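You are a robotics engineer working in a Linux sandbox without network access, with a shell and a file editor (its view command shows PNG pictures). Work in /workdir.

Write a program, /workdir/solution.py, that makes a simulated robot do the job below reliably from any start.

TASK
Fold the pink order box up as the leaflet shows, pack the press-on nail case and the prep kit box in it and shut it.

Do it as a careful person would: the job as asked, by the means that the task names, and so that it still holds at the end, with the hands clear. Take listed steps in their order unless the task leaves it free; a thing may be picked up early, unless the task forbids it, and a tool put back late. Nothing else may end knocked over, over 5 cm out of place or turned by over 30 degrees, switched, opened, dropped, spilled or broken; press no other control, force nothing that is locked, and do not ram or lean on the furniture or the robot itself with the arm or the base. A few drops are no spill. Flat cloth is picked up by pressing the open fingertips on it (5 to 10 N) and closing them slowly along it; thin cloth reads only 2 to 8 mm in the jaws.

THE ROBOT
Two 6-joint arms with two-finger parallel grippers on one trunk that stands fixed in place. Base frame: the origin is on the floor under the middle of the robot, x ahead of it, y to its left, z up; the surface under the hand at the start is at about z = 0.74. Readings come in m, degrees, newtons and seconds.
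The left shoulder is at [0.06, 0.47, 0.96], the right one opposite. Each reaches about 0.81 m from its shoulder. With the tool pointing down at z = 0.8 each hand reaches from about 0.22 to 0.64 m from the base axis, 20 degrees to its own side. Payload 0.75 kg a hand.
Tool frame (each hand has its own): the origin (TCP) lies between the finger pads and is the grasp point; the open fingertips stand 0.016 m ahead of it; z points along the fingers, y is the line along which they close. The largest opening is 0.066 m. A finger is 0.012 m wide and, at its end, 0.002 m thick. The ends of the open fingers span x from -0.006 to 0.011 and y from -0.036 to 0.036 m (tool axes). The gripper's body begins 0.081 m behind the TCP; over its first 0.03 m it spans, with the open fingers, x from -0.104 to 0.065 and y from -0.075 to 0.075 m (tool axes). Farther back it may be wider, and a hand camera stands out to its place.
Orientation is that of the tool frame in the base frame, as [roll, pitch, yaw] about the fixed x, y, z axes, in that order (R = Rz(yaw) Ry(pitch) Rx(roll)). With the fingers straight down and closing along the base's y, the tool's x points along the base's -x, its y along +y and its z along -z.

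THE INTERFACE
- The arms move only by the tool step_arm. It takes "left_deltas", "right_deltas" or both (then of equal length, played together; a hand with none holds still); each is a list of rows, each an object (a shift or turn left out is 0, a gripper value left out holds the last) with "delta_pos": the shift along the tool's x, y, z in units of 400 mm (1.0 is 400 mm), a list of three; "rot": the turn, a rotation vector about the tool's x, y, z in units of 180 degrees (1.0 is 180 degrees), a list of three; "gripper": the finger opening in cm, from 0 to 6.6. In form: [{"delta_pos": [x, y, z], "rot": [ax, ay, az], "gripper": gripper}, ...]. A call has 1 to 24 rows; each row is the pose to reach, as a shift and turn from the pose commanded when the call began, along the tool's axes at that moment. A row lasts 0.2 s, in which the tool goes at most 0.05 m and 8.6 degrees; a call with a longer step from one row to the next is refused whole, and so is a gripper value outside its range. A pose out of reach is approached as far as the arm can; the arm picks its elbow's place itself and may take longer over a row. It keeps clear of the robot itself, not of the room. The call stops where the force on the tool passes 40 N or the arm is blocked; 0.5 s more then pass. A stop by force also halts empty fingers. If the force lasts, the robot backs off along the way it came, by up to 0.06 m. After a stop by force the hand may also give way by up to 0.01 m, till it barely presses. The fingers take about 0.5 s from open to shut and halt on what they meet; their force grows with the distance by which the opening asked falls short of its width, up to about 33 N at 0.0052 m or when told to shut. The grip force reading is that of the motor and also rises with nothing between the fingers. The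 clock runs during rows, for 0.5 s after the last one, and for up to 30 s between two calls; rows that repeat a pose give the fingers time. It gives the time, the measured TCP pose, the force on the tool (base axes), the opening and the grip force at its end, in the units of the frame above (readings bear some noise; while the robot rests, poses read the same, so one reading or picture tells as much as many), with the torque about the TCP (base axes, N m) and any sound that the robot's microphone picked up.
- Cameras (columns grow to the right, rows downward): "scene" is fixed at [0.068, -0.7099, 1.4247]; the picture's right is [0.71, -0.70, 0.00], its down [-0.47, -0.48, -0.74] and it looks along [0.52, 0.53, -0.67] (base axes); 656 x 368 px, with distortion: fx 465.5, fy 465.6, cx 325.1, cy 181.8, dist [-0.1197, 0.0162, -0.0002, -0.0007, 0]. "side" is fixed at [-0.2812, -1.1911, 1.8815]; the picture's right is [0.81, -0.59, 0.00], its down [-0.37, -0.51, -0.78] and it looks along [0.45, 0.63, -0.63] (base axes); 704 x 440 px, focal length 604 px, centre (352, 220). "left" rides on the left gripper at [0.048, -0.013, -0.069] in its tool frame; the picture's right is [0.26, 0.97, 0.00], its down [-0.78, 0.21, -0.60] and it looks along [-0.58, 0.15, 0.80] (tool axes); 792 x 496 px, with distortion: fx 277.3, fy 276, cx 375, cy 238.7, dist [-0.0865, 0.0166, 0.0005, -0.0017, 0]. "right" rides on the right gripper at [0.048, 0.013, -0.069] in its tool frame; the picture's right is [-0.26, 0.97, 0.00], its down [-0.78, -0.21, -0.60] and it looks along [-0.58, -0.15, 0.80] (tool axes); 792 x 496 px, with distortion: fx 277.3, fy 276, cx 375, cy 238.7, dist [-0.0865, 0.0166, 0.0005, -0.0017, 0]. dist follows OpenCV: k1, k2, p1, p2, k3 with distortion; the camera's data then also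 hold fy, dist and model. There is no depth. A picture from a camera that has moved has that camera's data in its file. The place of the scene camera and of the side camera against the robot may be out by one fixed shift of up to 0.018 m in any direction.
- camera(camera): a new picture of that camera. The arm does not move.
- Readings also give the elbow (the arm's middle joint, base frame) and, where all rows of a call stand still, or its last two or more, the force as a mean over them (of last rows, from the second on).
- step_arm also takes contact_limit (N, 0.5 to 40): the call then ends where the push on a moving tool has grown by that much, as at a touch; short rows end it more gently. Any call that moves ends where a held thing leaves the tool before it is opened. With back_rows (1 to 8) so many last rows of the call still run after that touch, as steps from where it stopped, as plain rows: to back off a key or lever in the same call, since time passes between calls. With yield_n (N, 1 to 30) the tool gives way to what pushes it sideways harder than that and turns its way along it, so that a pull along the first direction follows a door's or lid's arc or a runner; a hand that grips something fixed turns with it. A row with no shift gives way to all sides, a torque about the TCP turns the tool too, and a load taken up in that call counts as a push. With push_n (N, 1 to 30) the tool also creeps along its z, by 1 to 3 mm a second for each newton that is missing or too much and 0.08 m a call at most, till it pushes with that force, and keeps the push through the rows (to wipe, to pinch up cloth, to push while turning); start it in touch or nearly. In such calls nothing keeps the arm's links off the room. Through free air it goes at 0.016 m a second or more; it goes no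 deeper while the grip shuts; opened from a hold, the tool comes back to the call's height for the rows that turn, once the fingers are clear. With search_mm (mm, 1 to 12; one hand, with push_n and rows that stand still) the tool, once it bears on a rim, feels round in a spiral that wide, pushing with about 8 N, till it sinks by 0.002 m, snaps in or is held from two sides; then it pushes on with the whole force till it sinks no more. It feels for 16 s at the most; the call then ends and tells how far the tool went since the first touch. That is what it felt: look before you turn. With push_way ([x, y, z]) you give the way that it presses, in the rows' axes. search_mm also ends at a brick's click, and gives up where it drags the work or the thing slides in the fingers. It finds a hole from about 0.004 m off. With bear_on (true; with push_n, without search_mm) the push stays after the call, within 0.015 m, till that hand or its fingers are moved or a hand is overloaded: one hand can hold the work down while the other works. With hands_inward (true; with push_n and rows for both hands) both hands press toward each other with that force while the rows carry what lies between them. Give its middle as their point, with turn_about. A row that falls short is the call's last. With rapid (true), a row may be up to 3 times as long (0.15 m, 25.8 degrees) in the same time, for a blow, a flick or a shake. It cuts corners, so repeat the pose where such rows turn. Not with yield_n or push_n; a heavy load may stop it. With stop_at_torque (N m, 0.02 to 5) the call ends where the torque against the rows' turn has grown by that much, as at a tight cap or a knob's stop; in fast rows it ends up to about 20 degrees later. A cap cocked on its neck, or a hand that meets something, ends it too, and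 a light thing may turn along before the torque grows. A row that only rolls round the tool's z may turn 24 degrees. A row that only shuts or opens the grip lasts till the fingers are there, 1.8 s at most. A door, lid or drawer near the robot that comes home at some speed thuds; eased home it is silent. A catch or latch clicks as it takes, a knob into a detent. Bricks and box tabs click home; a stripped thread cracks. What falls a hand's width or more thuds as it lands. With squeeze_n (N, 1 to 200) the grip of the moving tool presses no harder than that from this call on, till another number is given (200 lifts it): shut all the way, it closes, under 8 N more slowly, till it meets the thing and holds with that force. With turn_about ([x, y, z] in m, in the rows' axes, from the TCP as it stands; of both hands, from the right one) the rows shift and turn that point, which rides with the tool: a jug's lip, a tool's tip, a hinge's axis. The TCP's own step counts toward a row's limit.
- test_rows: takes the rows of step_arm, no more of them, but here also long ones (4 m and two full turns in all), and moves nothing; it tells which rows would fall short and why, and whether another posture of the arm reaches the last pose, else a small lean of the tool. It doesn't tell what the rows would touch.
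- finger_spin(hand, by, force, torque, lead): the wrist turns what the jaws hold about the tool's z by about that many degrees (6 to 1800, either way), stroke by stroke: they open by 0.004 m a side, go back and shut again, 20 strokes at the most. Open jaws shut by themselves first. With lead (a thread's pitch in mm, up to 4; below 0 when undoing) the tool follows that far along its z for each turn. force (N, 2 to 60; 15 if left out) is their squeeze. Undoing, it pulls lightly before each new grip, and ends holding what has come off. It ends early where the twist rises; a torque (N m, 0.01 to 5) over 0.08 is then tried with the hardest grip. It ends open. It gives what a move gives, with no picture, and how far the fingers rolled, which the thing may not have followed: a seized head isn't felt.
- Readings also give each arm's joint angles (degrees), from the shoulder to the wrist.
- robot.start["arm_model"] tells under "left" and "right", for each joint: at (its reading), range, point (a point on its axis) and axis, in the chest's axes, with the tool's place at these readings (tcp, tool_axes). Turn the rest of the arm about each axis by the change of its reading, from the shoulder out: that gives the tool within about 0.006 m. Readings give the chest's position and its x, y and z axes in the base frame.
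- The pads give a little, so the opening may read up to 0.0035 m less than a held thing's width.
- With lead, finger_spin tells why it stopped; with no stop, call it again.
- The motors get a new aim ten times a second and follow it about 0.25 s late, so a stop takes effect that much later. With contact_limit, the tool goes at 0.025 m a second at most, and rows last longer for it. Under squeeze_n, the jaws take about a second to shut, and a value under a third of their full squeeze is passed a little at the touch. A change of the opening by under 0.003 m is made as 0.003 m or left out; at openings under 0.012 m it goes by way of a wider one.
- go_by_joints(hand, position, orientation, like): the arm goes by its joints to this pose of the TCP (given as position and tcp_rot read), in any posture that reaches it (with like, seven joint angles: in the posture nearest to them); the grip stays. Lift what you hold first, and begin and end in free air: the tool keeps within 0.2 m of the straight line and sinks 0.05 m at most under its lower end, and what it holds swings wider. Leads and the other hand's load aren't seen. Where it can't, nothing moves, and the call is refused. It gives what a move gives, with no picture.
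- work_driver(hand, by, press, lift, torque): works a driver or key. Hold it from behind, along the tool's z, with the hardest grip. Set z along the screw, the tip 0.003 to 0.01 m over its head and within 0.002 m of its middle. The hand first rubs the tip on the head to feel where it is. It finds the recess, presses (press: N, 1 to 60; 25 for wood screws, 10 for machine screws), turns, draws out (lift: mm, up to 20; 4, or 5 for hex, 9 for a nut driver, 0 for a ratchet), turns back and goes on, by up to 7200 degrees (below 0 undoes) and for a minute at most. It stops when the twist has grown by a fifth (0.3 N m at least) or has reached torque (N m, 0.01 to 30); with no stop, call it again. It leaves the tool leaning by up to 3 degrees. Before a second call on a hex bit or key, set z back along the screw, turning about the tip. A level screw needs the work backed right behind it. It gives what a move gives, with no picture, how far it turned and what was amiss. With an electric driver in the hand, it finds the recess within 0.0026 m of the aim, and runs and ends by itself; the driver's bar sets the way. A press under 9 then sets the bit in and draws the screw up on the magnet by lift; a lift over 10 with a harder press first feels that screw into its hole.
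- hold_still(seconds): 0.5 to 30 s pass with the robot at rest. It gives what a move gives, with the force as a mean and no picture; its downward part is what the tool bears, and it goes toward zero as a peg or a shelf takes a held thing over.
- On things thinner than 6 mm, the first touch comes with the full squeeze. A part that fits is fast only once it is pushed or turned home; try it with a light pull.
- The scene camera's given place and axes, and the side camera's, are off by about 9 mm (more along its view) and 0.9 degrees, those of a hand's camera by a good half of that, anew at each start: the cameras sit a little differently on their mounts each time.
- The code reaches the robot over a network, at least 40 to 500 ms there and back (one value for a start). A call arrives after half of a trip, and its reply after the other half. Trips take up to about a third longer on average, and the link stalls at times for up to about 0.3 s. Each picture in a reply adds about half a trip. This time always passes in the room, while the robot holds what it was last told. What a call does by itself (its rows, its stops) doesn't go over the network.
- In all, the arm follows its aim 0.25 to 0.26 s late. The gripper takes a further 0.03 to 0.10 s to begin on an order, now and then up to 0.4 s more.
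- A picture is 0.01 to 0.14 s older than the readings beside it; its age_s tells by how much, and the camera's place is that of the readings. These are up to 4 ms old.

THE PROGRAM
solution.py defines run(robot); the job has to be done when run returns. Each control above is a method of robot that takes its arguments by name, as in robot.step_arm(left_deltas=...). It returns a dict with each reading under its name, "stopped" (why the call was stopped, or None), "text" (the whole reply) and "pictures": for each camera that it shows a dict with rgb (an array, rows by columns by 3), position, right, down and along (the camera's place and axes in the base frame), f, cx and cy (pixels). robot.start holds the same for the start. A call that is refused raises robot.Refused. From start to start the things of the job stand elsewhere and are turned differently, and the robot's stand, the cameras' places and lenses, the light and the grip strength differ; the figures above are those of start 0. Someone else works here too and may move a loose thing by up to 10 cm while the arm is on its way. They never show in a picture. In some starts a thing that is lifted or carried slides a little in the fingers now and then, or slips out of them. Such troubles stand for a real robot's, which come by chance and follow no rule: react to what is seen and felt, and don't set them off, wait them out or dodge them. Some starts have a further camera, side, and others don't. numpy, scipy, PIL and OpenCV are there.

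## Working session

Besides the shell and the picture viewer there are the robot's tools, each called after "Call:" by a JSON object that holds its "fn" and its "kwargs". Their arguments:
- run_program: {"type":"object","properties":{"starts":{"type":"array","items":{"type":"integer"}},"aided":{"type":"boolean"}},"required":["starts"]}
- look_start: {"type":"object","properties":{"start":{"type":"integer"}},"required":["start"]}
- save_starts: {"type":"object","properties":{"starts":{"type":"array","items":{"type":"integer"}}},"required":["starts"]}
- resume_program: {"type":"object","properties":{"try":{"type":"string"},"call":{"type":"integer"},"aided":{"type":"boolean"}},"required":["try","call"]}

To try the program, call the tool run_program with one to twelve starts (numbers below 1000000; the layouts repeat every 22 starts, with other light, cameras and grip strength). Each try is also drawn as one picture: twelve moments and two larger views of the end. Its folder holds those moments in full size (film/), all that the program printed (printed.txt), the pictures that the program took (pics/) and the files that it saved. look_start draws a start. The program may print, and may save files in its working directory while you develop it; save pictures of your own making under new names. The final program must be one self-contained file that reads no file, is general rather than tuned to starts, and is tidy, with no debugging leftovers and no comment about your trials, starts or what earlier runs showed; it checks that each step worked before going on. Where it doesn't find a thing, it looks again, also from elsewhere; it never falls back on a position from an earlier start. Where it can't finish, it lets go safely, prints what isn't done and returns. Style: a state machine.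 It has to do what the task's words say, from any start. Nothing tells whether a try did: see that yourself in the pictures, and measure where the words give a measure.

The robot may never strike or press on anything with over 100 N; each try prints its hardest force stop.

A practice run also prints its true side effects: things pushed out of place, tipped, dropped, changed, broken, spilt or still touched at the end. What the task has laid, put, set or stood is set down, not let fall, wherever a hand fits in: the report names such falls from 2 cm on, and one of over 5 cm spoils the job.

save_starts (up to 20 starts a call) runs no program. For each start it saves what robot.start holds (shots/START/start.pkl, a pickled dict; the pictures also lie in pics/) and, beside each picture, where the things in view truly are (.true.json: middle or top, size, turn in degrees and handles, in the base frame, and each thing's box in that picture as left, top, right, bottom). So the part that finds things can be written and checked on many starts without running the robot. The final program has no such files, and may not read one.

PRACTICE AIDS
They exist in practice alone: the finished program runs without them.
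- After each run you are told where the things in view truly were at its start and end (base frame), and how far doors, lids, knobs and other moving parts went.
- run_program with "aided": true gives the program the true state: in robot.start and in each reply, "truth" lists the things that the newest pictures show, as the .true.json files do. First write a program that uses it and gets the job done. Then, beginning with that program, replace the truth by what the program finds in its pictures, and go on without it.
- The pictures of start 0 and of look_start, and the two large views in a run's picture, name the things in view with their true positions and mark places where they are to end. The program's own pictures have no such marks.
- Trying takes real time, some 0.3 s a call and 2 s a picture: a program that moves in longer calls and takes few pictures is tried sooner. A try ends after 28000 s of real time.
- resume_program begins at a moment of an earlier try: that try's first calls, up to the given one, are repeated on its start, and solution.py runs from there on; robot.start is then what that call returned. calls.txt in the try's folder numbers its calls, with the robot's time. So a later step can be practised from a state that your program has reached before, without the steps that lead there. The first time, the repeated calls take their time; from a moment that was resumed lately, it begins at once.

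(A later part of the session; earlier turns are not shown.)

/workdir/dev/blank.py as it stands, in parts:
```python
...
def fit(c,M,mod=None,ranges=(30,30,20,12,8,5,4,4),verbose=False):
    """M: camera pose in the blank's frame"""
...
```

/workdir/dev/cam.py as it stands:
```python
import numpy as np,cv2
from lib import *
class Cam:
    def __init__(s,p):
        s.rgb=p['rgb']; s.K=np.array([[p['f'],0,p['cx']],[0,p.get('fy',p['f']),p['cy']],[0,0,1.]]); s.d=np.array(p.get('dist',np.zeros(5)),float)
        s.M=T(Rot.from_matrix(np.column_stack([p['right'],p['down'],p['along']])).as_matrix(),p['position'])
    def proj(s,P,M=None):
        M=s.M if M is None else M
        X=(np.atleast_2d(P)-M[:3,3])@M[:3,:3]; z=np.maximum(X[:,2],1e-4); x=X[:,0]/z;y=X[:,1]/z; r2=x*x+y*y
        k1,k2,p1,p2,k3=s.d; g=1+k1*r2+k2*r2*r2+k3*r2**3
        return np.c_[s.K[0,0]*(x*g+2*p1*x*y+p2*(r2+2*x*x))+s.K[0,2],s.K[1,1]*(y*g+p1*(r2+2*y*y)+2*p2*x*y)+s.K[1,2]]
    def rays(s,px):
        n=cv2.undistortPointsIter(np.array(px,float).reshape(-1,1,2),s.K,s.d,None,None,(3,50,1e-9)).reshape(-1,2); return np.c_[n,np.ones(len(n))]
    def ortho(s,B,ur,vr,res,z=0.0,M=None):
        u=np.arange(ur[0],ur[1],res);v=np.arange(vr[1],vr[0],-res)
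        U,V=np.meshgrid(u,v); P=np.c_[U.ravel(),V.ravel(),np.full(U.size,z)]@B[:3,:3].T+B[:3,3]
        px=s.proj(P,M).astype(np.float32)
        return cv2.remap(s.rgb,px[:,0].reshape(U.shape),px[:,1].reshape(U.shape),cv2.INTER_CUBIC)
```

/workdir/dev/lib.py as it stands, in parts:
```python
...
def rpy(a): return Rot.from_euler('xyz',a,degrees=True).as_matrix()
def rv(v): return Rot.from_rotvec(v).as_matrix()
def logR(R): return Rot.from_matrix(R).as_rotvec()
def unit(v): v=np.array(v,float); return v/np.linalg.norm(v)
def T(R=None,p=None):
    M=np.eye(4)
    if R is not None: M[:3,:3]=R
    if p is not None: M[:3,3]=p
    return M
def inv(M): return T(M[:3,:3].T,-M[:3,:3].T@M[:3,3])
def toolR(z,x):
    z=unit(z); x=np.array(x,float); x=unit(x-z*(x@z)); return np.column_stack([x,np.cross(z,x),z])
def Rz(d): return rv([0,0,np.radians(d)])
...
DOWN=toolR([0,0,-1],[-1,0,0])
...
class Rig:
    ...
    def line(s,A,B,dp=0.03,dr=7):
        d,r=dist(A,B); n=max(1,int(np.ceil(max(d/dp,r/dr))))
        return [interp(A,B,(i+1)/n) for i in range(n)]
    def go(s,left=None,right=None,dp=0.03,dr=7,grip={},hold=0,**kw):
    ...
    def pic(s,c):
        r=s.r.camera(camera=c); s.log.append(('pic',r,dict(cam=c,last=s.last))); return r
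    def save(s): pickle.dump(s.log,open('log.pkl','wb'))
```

View /workdir/v.png

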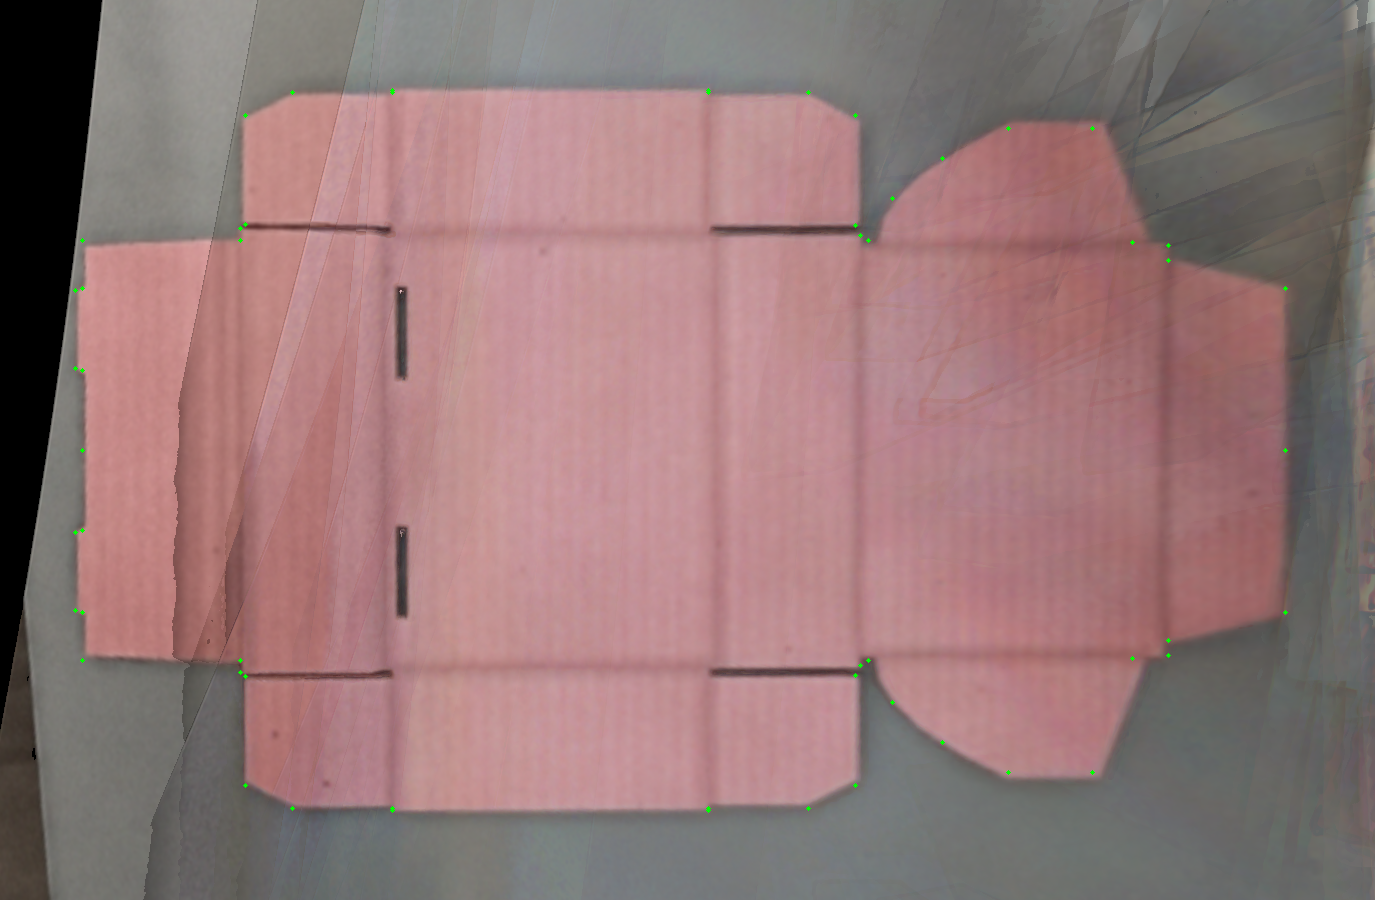

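```bash
cd /workdir; python3 - <<'E'
import re
s=open('dev/blank.py').read()
s=re.sub(r"HALF=np.array\(.*\n","HALF=np.array([(-186,0),(-186,32),(-189,33),(-189,64),(-186,65),(-186,82),(-124,84.5),(-124,89),(-122.7,90.5),(-122.7,132.8),(-104,142.3),(-63.3,142.3),(-63.3,144),(63.3,144),(63.3,142.3),(104,142.3),(122.7,132.8),(122.7,90),(124,86),(131.5,83),(134,94),(140,102),(158,117.5),(184,131),(222,131),(238,83),(247,82),(247,76),(294.5,66),(294.5,0)],float)\n",s)
open('dev/blank.py','w').write(s)
E
cat > dev/o3.py <<'E'
import sys; sys.path.insert(0,'/workdir/dev')
from blank import *
from scipy.optimize import least_squares
np.set_printoptions(precision=1,suppress=True,linewidth=200)
tp=np.load('dev/true_poses.npy'); i=int(sys.argv[2])
B=T(Rz(np.degrees(tp[i,2])),[tp[i,0],tp[i,1],0.74])
L=pickle.load(open(sys.argv[1]+'/log.pkl','rb')); st=L[0][1]
out=[]
for h in('right','left'):
    K=Kin(st,h); corr=np.eye(4); res={}
    items=[(st['pictures'][h],st)]+[(r['pictures'][h],c['last']) for k,r,c in L if k=='pic' and c['cam']==h]
    pq=None
    for p,last in items:
        c=Cam(p); M,inf=fit(c,inv(B)@c.M@corr)
        if inf is None or inf['n']<0.6*inf['nok'] or inf['n']<120: print('bad'); continue
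        W=B@M; corr=inv(c.M)@W
        tcp=T(rpy(last[h+'_tcp_rot']),last[h+'_position']); q,_=K.ik(tcp,np.radians(np.array(last[h+'_joint angles'])[IDX]))
        Wt=W@inv(c.M)@tcp
        qt,_=K.ik(Wt,q)
        print(h[0],inf['n'],inf['nok'],round(inf['rms'],2),'dtcp',1000*(Wt[:3,3]-tcp[:3,3]),'drot',np.degrees(logR(W[:3,:3]@c.M[:3,:3].T)),'q',np.degrees(q).round(),'dq',np.degrees(qt-q))
        out.append((h,q,W,c.M,tcp,last))
pickle.dump((st,out),open(sys.argv[1]+'/poses.pkl','wb'))
E
python3 dev/o3.py runs/004_start8 8
```

```text
r 397 428 0.2 dtcp [ 0.9 -3.8  2. ] drot [-0.1  1.   3.1] q [50.  9. 77.  0. 95. 50.] dq [-0.8  0.1 -0.5  0.7  1.1 -3.8]
r 263 358 0.37 dtcp [-2.  -2.7  0.6] drot [-0.1  0.7  3.3] q [ 43.  27. 104.   0.  48.  43.] dq [-0.3 -0.2  0.3  0.6  0.6 -4. ]
r 284 340 0.39 dtcp [ 0.1 -3.6  0.9] drot [-0.5  1.   3.1] q [45. 32. 84.  0. 64. -5.] dq [-0.5  0.2 -0.5  0.4  1.4 -3.7]
r 274 376 0.43 dtcp [-0.7 -3.2  0.7] drot [-0.5  0.9  3.1] q [52. 32. 97. -0. 51. 14.] dq [-0.3 -0.  -0.1  0.5  1.1 -3.7]
r 244 312 0.37 dtcp [-1.7 -0.1  0.8] drot [-0.2  0.7  3.1] q [41. 37. 81.  0. 62. 80.] dq [ 0.   0.1 -0.4  0.3  1.  -3.2]
r 263 324 0.39 dtcp [-1.   0.5 -0.3] drot [-1.2  0.1  2.9] q [ 45.  22. 105.  -6.  37.  95.] dq [ 0.1  0.2 -0.5  0.3  1.  -3.2]
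r 277 335 0.42 dtcp [ 0.8 -4.3  0.5] drot [0.6 0.7 3.2] q [ 35.  37.  73.  17.  77. -27.] dq [-0.6  0.4 -0.6  0.3  1.5 -3.7]
r 256 337 0.31 dtcp [-0.8 -4.  -1.1] drot [-0.7  0.3  3.2] q [ 42.  19. 112.   3.  33.  13.] dq [-0.7 -0.   0.1  1.3  0.8 -4.9]
r 278 393 0.35 dtcp [-0.7 -2.1  2.1] drot [ 1.9 -0.1  2.6] q [24. 41. 76. 35. 86. 31.] dq [-0.4  0.3 -0.5  0.3  1.4 -3.2]
r 244 347 0.41 dtcp [-1.  -3.4 -0.7] drot [-0.2  0.3  3.2] q [ 43.  26. 110.  16.  33. -16.] dq [-0.6  0.   0.   1.   1.  -4.4]
r 278 364 0.33 dtcp [-1.3 -1.   1.6] drot [ 1.6 -0.5  2.8] q [19. 39. 84. 38. 72. 33.] dq [-0.3  0.3 -0.5  0.3  1.4 -3.3]
r 294 394 0.33 dtcp [-0.9 -3.2  0.5] drot [-0.3  0.7  3.1] q [ 41.  21. 109.   7.  47.   1.] dq [-0.5  0.  -0.2  0.4  1.3 -3.8]
r 296 371 0.33 dtcp [-1.8 -2.6  0. ] drot [-0.7  0.5  3.1] q [ 48.  25. 104.  -2.  41.  40.] dq [-0.2 -0.1  0.1  0.6  0.8 -3.8]
r 274 368 0.37 dtcp [-2.3  2.3  2.2] drot [ 0.4 -1.4  2.9] q [ 33.  23. 118.  79.  27.  11.] dq [-0.1 -0.  -0.1  0.3  1.3 -3.3]
r 283 351 0.38 dtcp [-2.1 -0.6  1. ] drot [ 0.6 -1.1  2.9] q [ 29.  21. 109.  57.  45.  -1.] dq [-0.4  0.2 -0.2  0.3  1.5 -3.5]
r 297 354 0.43 dtcp [-1.9 -2.2  1.2] drot [0.7 0.1 3.2] q [35. 31. 91. 24. 59. 23.] dq [-0.4  0.  -0.1  0.5  1.2 -3.7]
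r 216 315 0.33 dtcp [ 0.4 -3.6 -0. ] drot [ 1.  -0.3  3.2] q [ 32.  20. 104.  39.  59. -41.] dq [-0.8  0.5 -0.5  0.2  1.8 -3.8]
r 254 267 0.33 dtcp [-0.2 -4.1 -2. ] drot [-1.2 -0.2  3. ] q [ 44.  21. 117.  10.   4. -11.] dq [ -1.   -0.    0.2  15.8   1.1 -19.6]
r 295 379 0.34 dtcp [ 0.3 -4.3  1.4] drot [ 2.2 -0.3  2.4] q [ 21.  42.  72.  41. 100. -26.] dq [-0.5  0.5 -0.7  0.   1.6 -3.2]
r 271 300 0.4 dtcp [ 4.  -3.3  2. ] drot [-0.4  1.2  3.1] q [ 47.  27.  68.   8.  92. -48.] dq [-0.7  1.3 -2.3  0.2  2.7 -3.5]
l 256 403 0.29 dtcp [1.7 0.1 2.8] drot [ 0.2 -1.1  2.5] q [61. 19. 66.  0. 96. 61.] dq [ 0.3 -0.  -0.5 -1.   0.2  2.7]
l 245 341 0.35 dtcp [-0.6 -0.4  1.9] drot [ 0.3 -1.   2.7] q [60. 65. 16.  0. 99. 60.] dq [ 0.4 -0.7  1.  -1.1 -0.5  3. ]
l 258 347 0.39 dtcp [-0.6 -0.1  1.6] drot [ 0.2 -1.1  2.7] q [60. 66. 14.  0. 99. 53.] dq [ 0.4 -2.4  4.5 -1.1 -2.5  3. ]
l 258 348 0.36 dtcp [-0.8 -0.1  1.3] drot [ 0.2 -1.1  2.7] q [60. 65. 15.  0. 99. 53.] dq [ 0.4 -2.3  4.3 -1.1 -2.3  3. ]
l 243 339 0.35 dtcp [-0.6 -0.3  1.9] drot [ 0.3 -1.   2.7] q [ 60.  66.  14.  -0. 100.  59.] dq [ 0.4 -1.3  2.2 -1.1 -1.2  3. ]
l 306 422 0.33 dtcp [-0.2  5.1 -3.7] drot [1.3 1.4 1.6] q [ 39.  53.  56.  46.  73. -45.] dq [-0.3 -0.4  1.3 -0.2 -0.3  1.7]
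l 314 379 0.32 dtcp [0.2 2.1 0. ] drot [0.8 0.2 2.7] q [48. 66. 16. 18. 91.  4.] dq [ 0.1 -2.7  5.2 -0.7 -2.5  2. ]
l 317 377 0.31 dtcp [-0.2  2.  -0.3] drot [0.9 0.2 2.7] q [48. 67. 16. 19. 91.  7.] dq [ 0.1 -2.9  5.7 -0.7 -2.8  1.9]
l 387 463 0.28 dtcp [ 0.6  4.6 -1.4] drot [1.3 0.6 1.9] q [42. 39. 69. 34. 75. -8.] dq [-0.3 -0.4  0.9 -0.5 -0.2  2. ]
l 315 415 0.35 dtcp [ 1.3  2.1 -0.3] drot [0.2 0.5 2.1] q [ 59.  45.  56.   9.  63. -32.] dq [-0.1 -0.2  0.3 -0.3  0.   2.2]
l 335 441 0.48 dtcp [ 1.9  3.9 -0.8] drot [0.3 0.7 1.9] q [ 52.  54.  44.  12.  67. -58.] dq [-0.4 -0.3  0.6  0.   0.   1.6]
l 365 472 0.43 dtcp [ 2.4  3.9 -0.8] drot [0.5 0.5 2.4] q [ 52.  66.  16.  12.  91. -52.] dq [-0.3 -1.7  3.5 -0.2 -1.5  1.8]
l 361 472 0.44 dtcp [ 2.1  3.9 -0.4] drot [0.5 0.5 2.4] q [ 52.  69.  11.  12.  93. -52.] dq [-0.3 -3.5  7.1 -0.2 -3.3  1.5]
l 369 472 0.26 dtcp [-0.   4.4 -1.4] drot [-1.3  1.3  0.4] q [ 54.  24. 113.  -8.   3. -38.] dq [ -1.   -0.3   1.1  38.7  -0.7 -38. ]
l 279 312 0.21 dtcp [-4.1  3.4 -2. ] drot [-0.4  1.5  0.7] q [ 49.  38.  95.  90.  16. -65.] dq [-0.1 -0.4  1.2  2.1  0.5 -0.7]
l 332 420 0.3 dtcp [-2.9  3.3  0.1] drot [-1.4  0.4  0.9] q [ 63.  26. 106. -33.  22.  42.] dq [-0.  -0.8  1.7 -1.6 -1.6  3. ]
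l 332 469 0.38 dtcp [ 1.2  4.7 -1.8] drot [-0.1  1.2  1.2] q [ 51.  44.  79.  23.  34. -82.] dq [-0.6 -0.1  0.6  1.1  0.2  0. ]
l 303 356 0.29 dtcp [ 2.5  4.  -2.7] drot [1.4 1.5 1.4] q [  43.   46.   62.   37.   64. -115.] dq [-0.4  0.6 -1.  -0.8  1.4  2.4]
l 306 408 0.29 dtcp [-1.6  3.5  1. ] drot [-0.9 -0.1  1.3] q [ 59.  35.  89. -12.  39.  13.] dq [-0.  -1.   1.7 -0.4 -1.4  1.8]
l 215 260 0.27 dtcp [ 5.5  2.5 -0.6] drot [2.4 1.3 1.4] q [  30.   30.   66.   36.   92. -146.] dq [-0.2  1.7 -3.1 -1.2  2.3  3.3]
l 216 260 0.28 dtcp [ 5.1  2.6 -0.7] drot [2.4 1.3 1.4] q [  30.   30.   66.   36.   92. -146.] dq [-0.1  1.6 -2.9 -1.2  2.1  3.3]
l 216 260 0.28 dtcp [ 5.2  2.7 -0.5] drot [2.4 1.3 1.4] q [  30.   30.   66.   36.   92. -146.] dq [-0.2  1.5 -2.9 -1.2  2.2  3.3]
l 216 260 0.28 dtcp [ 5.4  2.6 -0.6] drot [2.4 1.3 1.4] q [  30.   30.   66.   36.   92. -146.] dq [-0.2  1.6 -3.  -1.2  2.2  3.3]
l 215 260 0.29 dtcp [ 5.3  2.6 -0.6] drot [2.4 1.3 1.4] q [  30.   30.   66.   36.   92. -146.] dq [-0.1  1.6 -3.  -1.2  2.2  3.3]
```

```bash
cd /workdir; cat > dev/o4.py <<'E'
import sys; sys.path.insert(0,'/workdir/dev')
from blank import *
from scipy.optimize import least_squares
np.set_printoptions(precision=2,suppress=True,linewidth=200)
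st,out=pickle.load(open(sys.argv[1]+'/poses.pkl','rb'))
for h in('right','left'):
    K=Kin(st,h); D=[o for o in out if o[0]==h]
    for mode in(0,1,2):
        def pred(x,q,cM,tcp):
            M,J,A,P=K.fk(q,True); g=np.zeros(6)
            if mode>=1:
                g[1]=x[12]*np.cross(P[4]-P[1],[0,0,-1])@A[1]/0.4; g[2]=x[13]*np.cross(P[4]-P[2],[0,0,-1])@A[2]/0.3; g[4]=x[14]*np.cross(M[:3,2],[0,0,-1])@A[4]
            W=K.fk(q+np.radians(x[:6]+g))@T(rv(np.radians(x[9:12])),x[6:9]/1000)@inv(tcp)@cM
            if mode>=2: W=T(rv(np.radians(x[15:18])),x[18:21]/1000+[0.06,0.47*(1 if h=='left' else -1),0.9])@T(None,-np.array([0.06,0.47*(1 if h=='left' else -1),0.9]))@W
            return W
        def f(x):
            r=[]
            for _,q,W,cM,tcp,_l in D:
                Wp=pred(x,q,cM,tcp); a=Wp@inv(cM)@tcp;b=W@inv(cM)@tcp
                r+=list(1000*(a[:3,3]-b[:3,3])/0.5)+list(np.degrees(logR(a[:3,:3]@b[:3,:3].T))/0.15)
            return np.r_[r,x/np.array([2,2,2,2,2,3,3,3,3,.4,.4,.4,1,1,1,.5,.5,.5,3,3,3])]
        s=least_squares(f,np.zeros(21)); r=s.fun[:-21].reshape(-1,6)
        print(h,mode,'q',s.x[:6],'cam',s.x[6:12],'g',s.x[12:15],'b',s.x[15:],'rms',r.std(0)*([.5]*3+[.15]*3))
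E
python3 dev/o4.py runs/004_start8
```

```text
right 0 q [-0.15  0.64 -0.79 -0.03  1.07 -3.09] cam [ 2.51 -1.07 -2.39 -0.42  0.17 -0.05] g [0. 0. 0.] b [0. 0. 0. 0. 0. 0.] rms [0.7  0.7  0.4  0.17 0.15 0.08]
right 1 q [-0.18  0.52 -0.35 -0.01  1.07 -3.12] cam [ 2.46 -0.95 -2.33 -0.41  0.16 -0.06] g [ 0.12 -0.54 -0.32] b [0. 0. 0. 0. 0. 0.] rms [0.62 0.72 0.39 0.16 0.14 0.1 ]
right 2 q [ 0.02  0.05 -0.03 -0.11  0.89 -2.98] cam [ 2.69 -0.81 -1.74 -0.29  0.04 -0.05] g [ 0.12 -0.32 -0.19] b [ 0.12  0.33  0.    2.7  -0.15  0.49] rms [0.32 0.51 0.37 0.14 0.1  0.07]
left 0 q [ 0.19  0.48 -0.24 -0.97 -0.06  2.59] cam [ 2.13  0.23 -4.95  0.47 -0.45 -0.05] g [0. 0. 0.] b [0. 0. 0. 0. 0. 0.] rms [0.55 0.89 0.78 0.19 0.08 0.14]
left 1 q [ 0.17  0.25  0.71 -0.98  0.04  2.61] cam [ 2.19  0.07 -4.52  0.47 -0.44 -0.05] g [ 0.18 -1.12 -0.48] b [0. 0. 0. 0. 0. 0.] rms [0.6  0.8  0.64 0.19 0.07 0.14]
left 2 q [ 0.44 -0.83  1.21 -0.88 -0.03  2.83] cam [ 2.54 -0.51 -3.09  0.36 -0.52 -0.05] g [ 0.33 -1.22 -0.56] b [ 0.54  0.32 -0.03  3.5   1.9   1.02] rms [0.45 0.49 0.68 0.13 0.08 0.15]
```

```bash
cd /workdir; cat > solution.py <<'E'
import sys; sys.path.insert(0,'/workdir/dev')
from lib import *
def run(robot):
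    g=Rig(robot)
    try:
        g.go(left=[T(Rz(45)@DOWN,[0.33,0.2,1.0]),T(Rz(85)@DOWN,[0.33,0.16,0.95]),T(toolR([0,-1,-0.35],[0,0,1]),[0.33,0.06,0.90])],right=T(DOWN,[0.33,-0.10,0.87]),hold=2,grip={'left':0.066}); g.pic('left')
        for a in (45,90):
            g.go(right=T(Rz(a)@DOWN,[0.33,-0.10,0.87]),hold=2); g.pic('left');g.pic('right')
        for w in (0.033,0):
            g.go(right=T(Rz(90)@DOWN,[0.33,-0.10,0.87]),hold=4,grip={'right':w}); g.pic('left'); g.pic('right')
        g.go(right=T(DOWN,[0.33,-0.10,0.87]),hold=2); g.pic('left'); g.pic('scene'); g.pic('side')
        g.go(right=T(Rz(-90)@DOWN,[0.33,-0.10,0.87]),hold=2); g.pic('left'); g.pic('scene'); g.pic('side')
    finally: g.save()
E
```

```text
(no output)
```

Call:
{"fn": "run_program", "kwargs": {"starts": [16]}}

```text
start 16: the program ran to its end; ended at 31 s after 23 calls; force stops 0; side effects: none; picture: runs/005_start16/film.png
truly, at the start (base frame, m): pink order box middle [0.321, -0.055, 0.741], turned -88.0 degrees; press-on nail case middle [0.287, 0.24, 0.754], turned -87.0 degrees; pink order box inside top [0.323, -0.055, 0.743], turned -88.0 degrees; prep kit box middle [0.361, 0.24, 0.754], turned -95.0 degrees; pink order box back wall middle [0.416, -0.052, 0.741], turned to -0.0 degrees (shut 90.0, open 0.0); pink order box right side middle [0.325, -0.17, 0.741], turned to -0.0 degrees (shut 90.0, open 0.0); pink order box right back ear middle [0.417, -0.167, 0.741], turned to 0.0 degrees (shut 90.0, open 0.0); pink order box front wall middle [0.226, -0.058, 0.741], turned to -0.0 degrees (shut 90.0, open 0.0); pink order box right front ear middle [0.232, -0.173, 0.741], turned to -0.0 degrees (shut 90.0, open 0.0); pink order box left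 side middle [0.317, 0.06, 0.741], turned to -0.0 degrees (shut 90.0, open 0.0); pink order box wall top middle [0.194, -0.059, 0.741], turned to -0.0 degrees (shut 90.0, open 0.0); pink order box left back ear middle [0.41, 0.063, 0.741], turned to 0.0 degrees (shut 90.0, open 0.0); pink order box lid middle [0.506, -0.049, 0.741], turned to -0.0 degrees (shut 90.0, open 0.0); pink order box inner wall middle [0.162, -0.06, 0.741], turned to -0.0 degrees (shut 90.0, open 0.0); pink order box left front ear middle [0.225, 0.057, 0.741], turned to -0.0 degrees (shut 90.0, open 0.0); pink order box right lid wing middle [0.512, -0.152, 0.741], turned to 0.0 degrees (shut 90.0, open 0.0)
truly, at the end (base frame, m): pink order box middle [0.321, -0.055, 0.741], turned -88.0 degrees; press-on nail case middle [0.287, 0.24, 0.754], turned -87.0 degrees; pink order box inside top [0.323, -0.055, 0.743], turned -88.0 degrees; prep kit box middle [0.361, 0.24, 0.754], turned -95.0 degrees; pink order box right side middle [0.325, -0.17, 0.741], turned to -0.0 degrees (shut 90.0, open 0.0); pink order box left side middle [0.317, 0.06, 0.741], turned to -0.0 degrees (shut 90.0, open 0.0); pink order box back wall middle [0.416, -0.052, 0.741], turned to -0.0 degrees (shut 90.0, open 0.0); pink order box front wall middle [0.226, -0.058, 0.741], turned to -0.0 degrees (shut 90.0, open 0.0); pink order box left back ear middle [0.41, 0.063, 0.741], turned to 0.0 degrees (shut 90.0, open 0.0); pink order box right back ear middle [0.417, -0.167, 0.741], turned to 0.0 degrees (shut 90.0, open 0.0); pink order box right front ear middle [0.232, -0.173, 0.741], turned to -0.0 degrees (shut 90.0, open 0.0); pink order box wall top middle [0.194, -0.059, 0.741], turned to -0.0 degrees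 (shut 90.0, open 0.0); pink order box left front ear middle [0.225, 0.057, 0.741], turned to -0.0 degrees (shut 90.0, open 0.0); pink order box inner wall middle [0.162, -0.06, 0.741], turned to -0.0 degrees (shut 90.0, open 0.0); pink order box lid middle [0.506, -0.049, 0.741], turned to -0.0 degrees (shut 90.0, open 0.0); pink order box left lid wing middle [0.506, 0.054, 0.741], turned to 0.0 degrees (shut 90.0, open 0.0)
truly, parts that move: pink order box back wall turns from 90 (shut) to 0 (open) degrees: -0 at the start, -0 to -0 on the way, -0 at the end; pink order box right side turns from 90 (shut) to 0 (open) degrees: -0 at the start, -0 to -0 on the way, -0 at the end; pink order box right back ear turns from 90 (shut) to 0 (open) degrees: 0 at the start, 0 to 0 on the way, 0 at the end; pink order box front wall turns from 90 (shut) to 0 (open) degrees: -0 at the start, -0 to -0 on the way, -0 at the end; pink order box right front ear turns from 90 (shut) to 0 (open) degrees: -0 at the start, -0 to -0 on the way, -0 at the end; pink order box left side turns from 90 (shut) to 0 (open) degrees: -0 at the start, -0 to -0 on the way, -0 at the end; pink order box wall top turns from 90 (shut) to 0 (open) degrees: -0 at the start, -0 to -0 on the way, -0 at the end; pink order box left back ear turns from 90 (shut) to 0 (open) degrees: 0 at the start, 0 to 0 on the way, 0 at the end
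```

```bash
cd /workdir; cat > dev/o5.py <<'E'
import sys; sys.path.insert(0,'/workdir/dev')
from cam import *
from PIL import Image
L=pickle.load(open('runs/005_start16/log.pkl','rb'))
ims=[]
for k,r,c in L:
    if k=='pic' and c['cam']=='left':
        cm=Cam(r['pictures']['left']); l=c['last']; tcp=T(rpy(l['right_tcp_rot']),l['right_position'])
        B=T(np.column_stack([[-1,0,0],[0,0,1],[0,1,0]]),tcp[:3,3])
        im=cm.ortho(B,(-0.12,0.12),(-0.04,0.22),0.0005).astype(float)
        im=(255*(im/255)**0.5).astype(np.uint8)
        for u in range(-120,121,20): cv2.line(im,((u+120)*2,0),((u+120)*2,8),(255,255,0))
        for v in range(-40,221,20): cv2.line(im,(0,(220-v)*2),(8,(220-v)*2),(255,255,0))
        cv2.circle(im,(240,440),3,(255,0,0),-1)
        ims.append(im)
print(len(ims))
Image.fromarray(np.vstack([np.hstack([ims[0],ims[2],ims[4]]),np.hstack([ims[1],ims[5],ims[6]])])).save('v.png')
E
python3 dev/o5.py
```

```text
7
```

View /workdir/v.png

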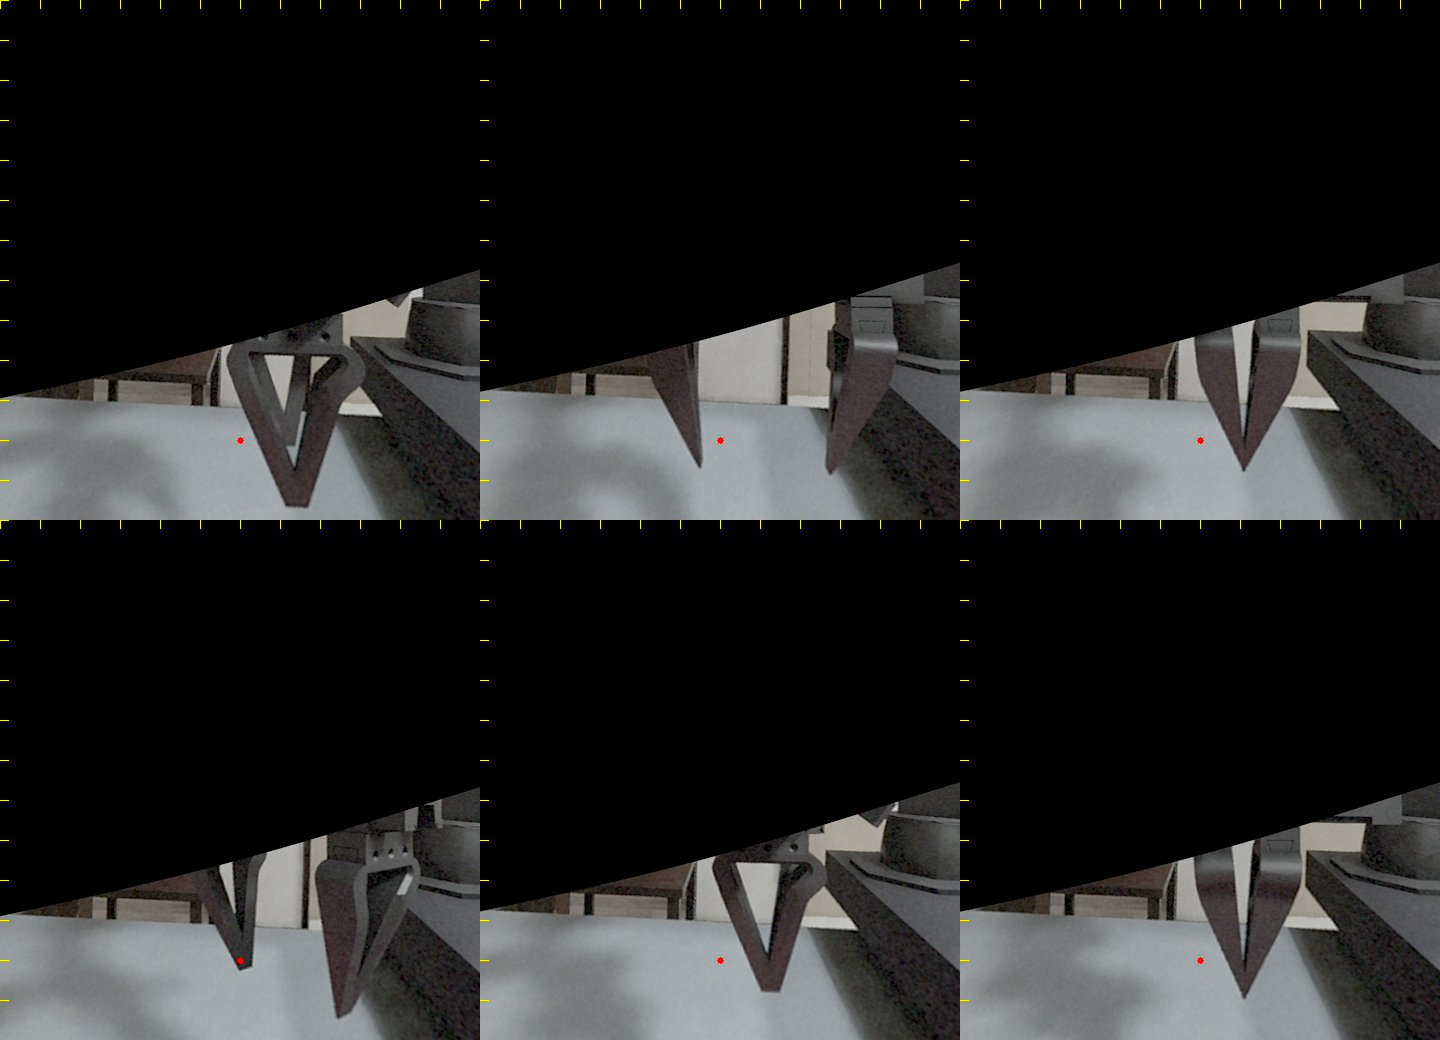

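```bash
cd /workdir; cat > dev/o6.py <<'E'
import sys; sys.path.insert(0,'/workdir/dev')
from cam import *
from PIL import Image
ims=[]
for h in('right','left'):
  for i in (0,5,16):
    s=pickle.load(open(f'shots/{i}/start.pkl','rb')); c=Cam(s['pictures'][h]); tcp=T(rpy(s[h+'_tcp_rot']),s[h+'_position'])
    im=(255*(c.rgb/255.)**0.5).astype(np.uint8)[140:300,200:560]; im=cv2.resize(im,None,fx=2,fy=2,interpolation=cv2.INTER_CUBIC)
    P=np.array([[x,y,0.016] for x in(-.005,.005) for y in(-.033,.033)])@tcp[:3,:3].T+tcp[:3,3]
    for p in c.proj(P): cv2.circle(im,(int((p[0]-200+.5)*2),int((p[1]-140+.5)*2)),2,(255,0,0),-1)
    ims.append(im); print(h,i,np.round((inv(tcp)@c.M)[:3].ravel(),4),c.K[0],c.K[1],c.d,c.rgb.shape)
Image.fromarray(np.hstack([np.vstack(ims[:3]),np.vstack(ims[3:])])).save('v.png')
E
python3 dev/o6.py
```

```text
right 0 [-2.572e-01 -7.761e-01 -5.758e-01  4.920e-02  9.664e-01 -2.063e-01
 -1.536e-01  1.310e-02  4.000e-04 -5.960e-01  8.030e-01 -6.900e-02] [277.3   0.  375. ] [  0.  276.  238.7] [-0.0865  0.0166  0.0005 -0.0017  0.    ] (496, 792, 3)
right 5 [-2.561e-01 -7.763e-01 -5.760e-01  4.920e-02  9.667e-01 -2.051e-01
 -1.532e-01  1.340e-02  8.000e-04 -5.960e-01  8.030e-01 -6.870e-02] [277.3   0.  375. ] [  0.  276.  238.7] [-0.0865  0.0166  0.0005 -0.0017  0.    ] (496, 792, 3)
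right 16 [-2.560e-01 -7.757e-01 -5.769e-01  4.960e-02  9.667e-01 -2.058e-01
 -1.522e-01  1.320e-02 -6.000e-04 -5.966e-01  8.025e-01 -6.880e-02] [277.3   0.  375. ] [  0.  276.  238.7] [-0.0865  0.0166  0.0005 -0.0017  0.    ] (496, 792, 3)
left 0 [ 2.546e-01 -7.773e-01 -5.753e-01  4.800e-02  9.670e-01  2.047e-01
  1.514e-01 -1.120e-02  1.000e-04 -5.949e-01  8.038e-01 -6.890e-02] [277.3   0.  375. ] [  0.  276.  238.7] [-0.0865  0.0166  0.0005 -0.0017  0.    ] (496, 792, 3)
left 5 [ 0.2561 -0.7764 -0.5759  0.0477  0.9667  0.2057  0.1526 -0.0112 -0.
 -0.5958  0.8032 -0.0688] [277.3   0.  375. ] [  0.  276.  238.7] [-0.0865  0.0166  0.0005 -0.0017  0.    ] (496, 792, 3)
left 16 [ 0.2556 -0.7756 -0.5771  0.0479  0.9668  0.2044  0.1535 -0.0114 -0.0011
 -0.5972  0.8021 -0.0688] [277.3   0.  375. ] [  0.  276.  238.7] [-0.0865  0.0166  0.0005 -0.0017  0.    ] (496, 792, 3)
```

View /workdir/v.png

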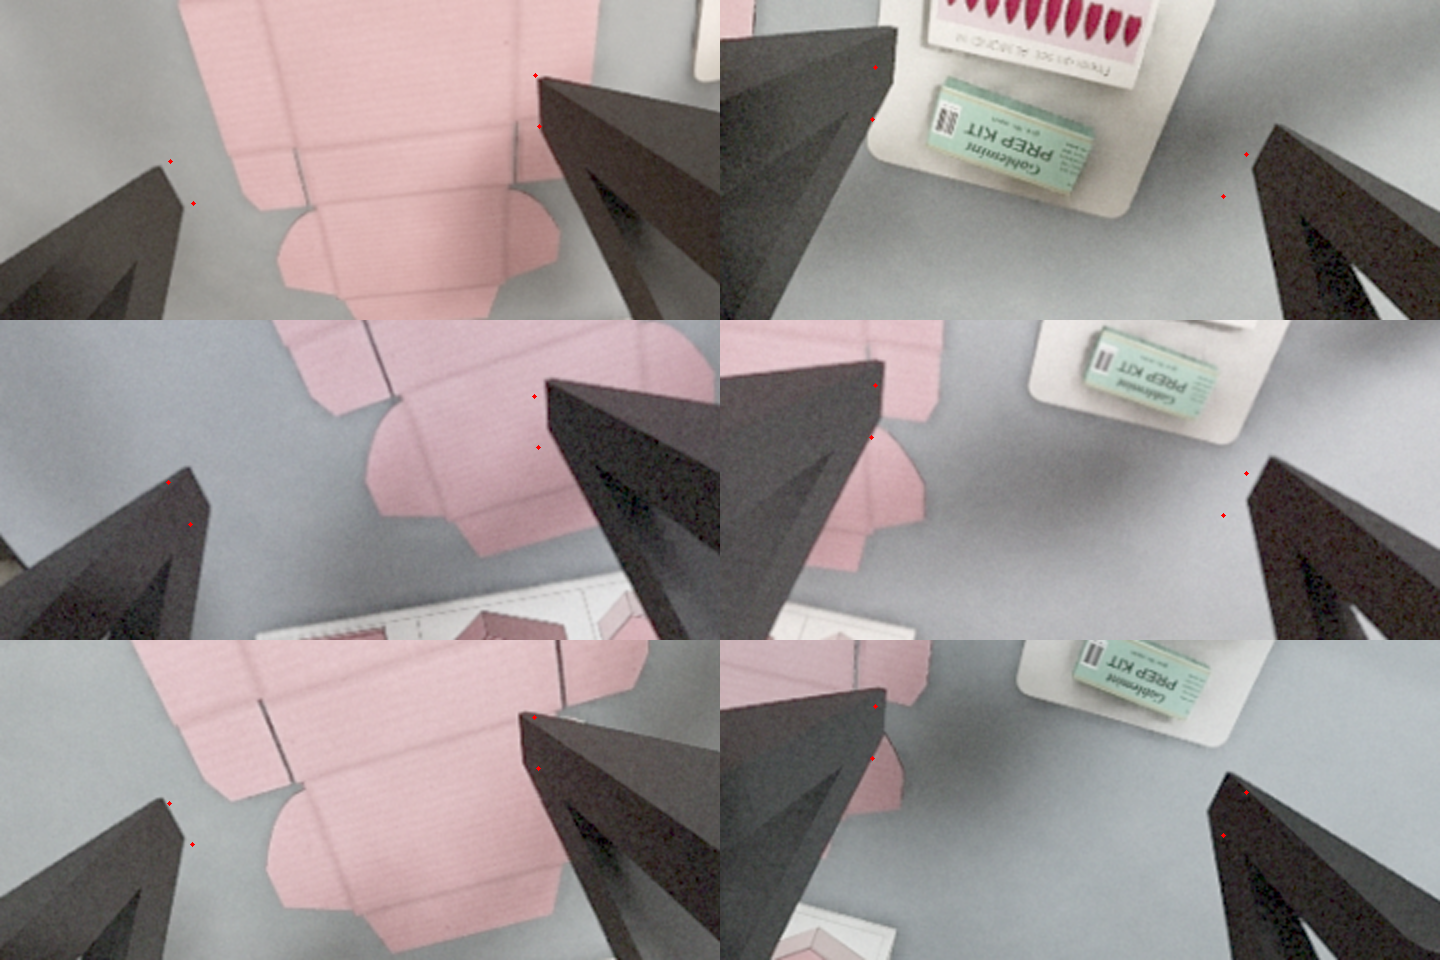

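```bash
cd /workdir; cat > dev/fing.py <<'E'
from cam import *
from scipy.ndimage import map_coordinates as mc, gaussian_filter as gf
FP=np.array([5.0,-5.0,0.0,1.0,0.364,0.488,0.364,0.07])  # xa, xb, y in, y out, slopes
def finger_pts(w,fp=FP):
    xa,xb,yi,yo,sa,so,sb,si=fp; P=[];D=[];S=[]
    for sg in(1,-1):
        m=np.array([1,sg,1.])
        A=np.array([xa,w*500+yi,16]);Bp=np.array([xb,w*500+yi,16]);Ao=np.array([xa,w*500+yo,16])
        for a,d,ts,s in((A,Bp-A,np.linspace(.2,.8,8),1),(Ao,np.array([sa,so,-1]),np.linspace(2,22,8),-1),(Bp,np.array([-sb,si,-1]),np.linspace(2,22,8),1)):
            for t in ts: P.append((a+d*t)*m/1000);D.append(unit(d*m));S.append(s*sg)
    return np.array(P),np.array(D),np.array(S)
def finger_fit(c,C,w,fp=FP):
    """C: nominal camera pose in the tool frame"""
    L=np.log(gf(c.rgb.astype(float).mean(2),0.7)+15); Lin=gf(c.rgb.astype(float).mean(2),0.5)
    P,D,S=finger_pts(w,fp)
    def geo(C):
        px=c.proj(P,C); t=c.proj(P+D*1e-4,C)-px; t/=np.linalg.norm(t,axis=1)[:,None]
        return px,np.c_[t[:,1],-t[:,0]]*-S[:,None]
    g=lambda I,X:mc(I,[X[...,1],X[...,0]],order=1,mode='nearest')
    px,n=geo(C)
    J=np.stack([(c.proj(P,T(None,d)@C)-px)/1e-4 for d in np.eye(3)*1e-4],-1)
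    G=np.array(np.meshgrid(*[np.arange(-10,10.1,0.8)/1000]*3)).reshape(3,-1).T
    X=px[None]+np.einsum('pij,gj->gpi',J,G)
    sc=np.clip(g(L,X+2*n)-g(L,X-2*n),-0.2,0.7).mean(1); C=T(None,G[sc.argmax()])@C
    for it in range(4):
        px,n=geo(C); s=np.arange(-5,5.01,0.25); v=g(Lin,px[:,None]+n[:,None]*s[None,:,None])
        e=v[:,8:]-v[:,:-8]; j=np.clip(e.argmax(1),1,e.shape[1]-2);I=np.arange(len(j)); a,b,cc=e[I,j-1],e[I,j],e[I,j+1]
        r=s[4:-4][j]+0.125*np.clip((a-cc)/(a-2*b+cc-1e-9),-1,1); ok=b>15
        A=np.einsum('pij,pi->pj',J,n); wt=ok/(1+(r/0.8)**2)
        dx=np.linalg.solve(A.T@(A*wt[:,None])+1e4*np.eye(3),A.T@(wt*r)); C=T(None,dx)@C
    return C,dict(ok=ok,r=r,px=px+n*r[:,None],n=n,score=sc.max())
E
cat > dev/o7.py <<'E'
import sys; sys.path.insert(0,'/workdir/dev')
from fing import *
from scipy.optimize import least_squares
np.set_printoptions(precision=2,suppress=True,linewidth=200)
D=[]
for h in('right','left'):
  for i in range(22):
    s=pickle.load(open(f'shots/{i}/start.pkl','rb')); c=Cam(s['pictures'][h]); tcp=T(rpy(s[h+'_tcp_rot']),s[h+'_position'])
    D.append((h,i,c,inv(tcp)@c.M,s[h+'_gripper_width']))
fp=FP.copy()
for it in range(3):
    F=[finger_fit(c,C,w,fp) for h,i,c,C,w in D]
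    def f(x):
        r=[]
        for k,((h,i,c,C,w),(C2,inf)) in enumerate(zip(D,F)):
            y=x[8+6*k:14+6*k]; P,_,_=finger_pts(w,x[:8]); Cc=T(rv(np.radians(y[3:]))@C[:3,:3],C[:3,3]+y[:3]/1000)
            r+=list(((c.proj(P,Cc)-inf['px'])*inf['n']).sum(1)*inf['ok']/0.4)+list(y/[3,3,3,.35,.35,.35])
        return np.r_[r,(x[:8]-FP)/[1,1,.3,.5,.05,.05,.05,.05]]
    x0=np.r_[fp,np.concatenate([np.r_[1000*(C2[:3,3]-d[3][:3,3]),0,0,0] for d,(C2,_) in zip(D,F)])]
    sp=np.zeros((44*54+8,len(x0)));sp[:,:8]=1
    for k in range(44): sp[k*54:k*54+54,8+6*k:14+6*k]=1
    s=least_squares(f,x0,jac_sparsity=sp,loss='soft_l1',max_nfev=15,x_scale='jac'); fp=s.x[:8]; y=s.x[8:].reshape(-1,6)
    print(np.round(fp,3).tolist(),np.median(np.abs(s.fun))*0.4,y[:22].mean(0),y[22:].mean(0),y.std(0))
for d,(C2,inf) in list(zip(D,F))[::4]: print(d[0],d[1],1000*(C2[:3,3]-d[3][:3,3]),inf['ok'].sum(),np.median(np.abs(inf['r'])).round(2),round(inf['score'],2))
L=pickle.load(open('runs/004_start8/log.pkl','rb'))
for k,r,cc in L[:80:7]+L[1:80:7]:
    if k=='pic':
        h=cc['cam'];s=cc['last'];c=Cam(r['pictures'][h]);C=inv(T(rpy(s[h+'_tcp_rot']),s[h+'_position']))@c.M;C2,inf=finger_fit(c,C,s[h+'_gripper_width'],fp);print(h,1000*C[:3,3],1000*(C2[:3,3]-C[:3,3]),inf['ok'].sum())
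E
time python3 dev/o7.py
```

```text
[5.035, -4.741, -0.081, 1.365, 0.255, 0.289, 0.344, 0.092] 0.13548592981637306 [-3.84 -0.1  -1.3  -0.08 -0.05  0.1 ] [-2.47 -2.14 -2.17  0.07 -0.05 -0.17] [3.71 3.68 5.19 0.14 0.09 0.23]
[7.771, -1.903, -0.421, 1.586, 0.213, 0.403, 0.353, 0.095] 0.11757275879517617 [-1.57 -0.33 -0.47 -0.09  0.    0.02] [-0.58 -1.55 -0.19  0.01 -0.05 -0.16] [3.89 3.09 4.34 0.25 0.21 0.23]
[7.765, -1.848, -0.438, 1.788, 0.207, 0.415, 0.35, 0.094] 0.11934053604325855 [-1.56 -0.35 -0.45 -0.1   0.02  0.02] [-0.55 -1.56 -0.14  0.   -0.05 -0.17] [3.86 3.1  4.33 0.24 0.25 0.26]
right 0 [1.32 0.43 3.91] 48 0.23 0.7
right 4 [-0.38 -3.35  2.04] 48 0.17 0.7
right 8 [ 1.69 -1.05  0.5 ] 48 0.14 0.7
right 12 [-2.19  5.57  6.97] 48 0.36 0.7
right 16 [ 2.37  1.93 -1.63] 48 0.13 0.7
right 20 [-2.56  4.5   2.45] 47 0.62 0.68
left 2 [ 4.03 -1.    1.35] 48 0.49 0.7
left 6 [-0.23  0.   -1.55] 48 0.16 0.7
left 10 [ 6.16 -0.08  4.36] 48 0.22 0.67
left 14 [ 1.3  -7.54 -6.5 ] 48 0.25 0.7
left 18 [-9.75  0.06  3.31] 48 0.17 0.67
right [ 49.17  13.18 -69.21] [ 1.87 -0.96  0.77] 48
right [ 49.26  13.15 -69.27] [ 1.81 -1.2   0.79] 48
right [ 49.35  13.24 -68.69] [ 1.73 -1.23  0.18] 48
left [ 47.89 -11.3  -68.79] [ 1.4  -0.34 -1.63] 44
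left [ 47.99 -11.29 -68.89] [ 1.4  -0.29 -1.27] 48
right [ 49.22  13.16 -69.18] [ 1.81 -1.12  0.76] 48
right [ 49.18  13.15 -68.98] [ 1.81 -1.22  0.4 ] 48
left [ 47.91 -11.31 -68.83] [ 1.44 -0.07 -1.83] 48
left [ 47.84 -11.46 -69.46] [ 1.57  0.08 -0.6 ] 48
left [ 47.59 -11.48 -69.34] [ 1.29  0.01 -1.94] 48
left [ 47.93 -11.42 -69.01] [ 1.53  0.37 -0.85] 24
real	0m47.561s
user	0m44.637s
sys	0m2.408s
```

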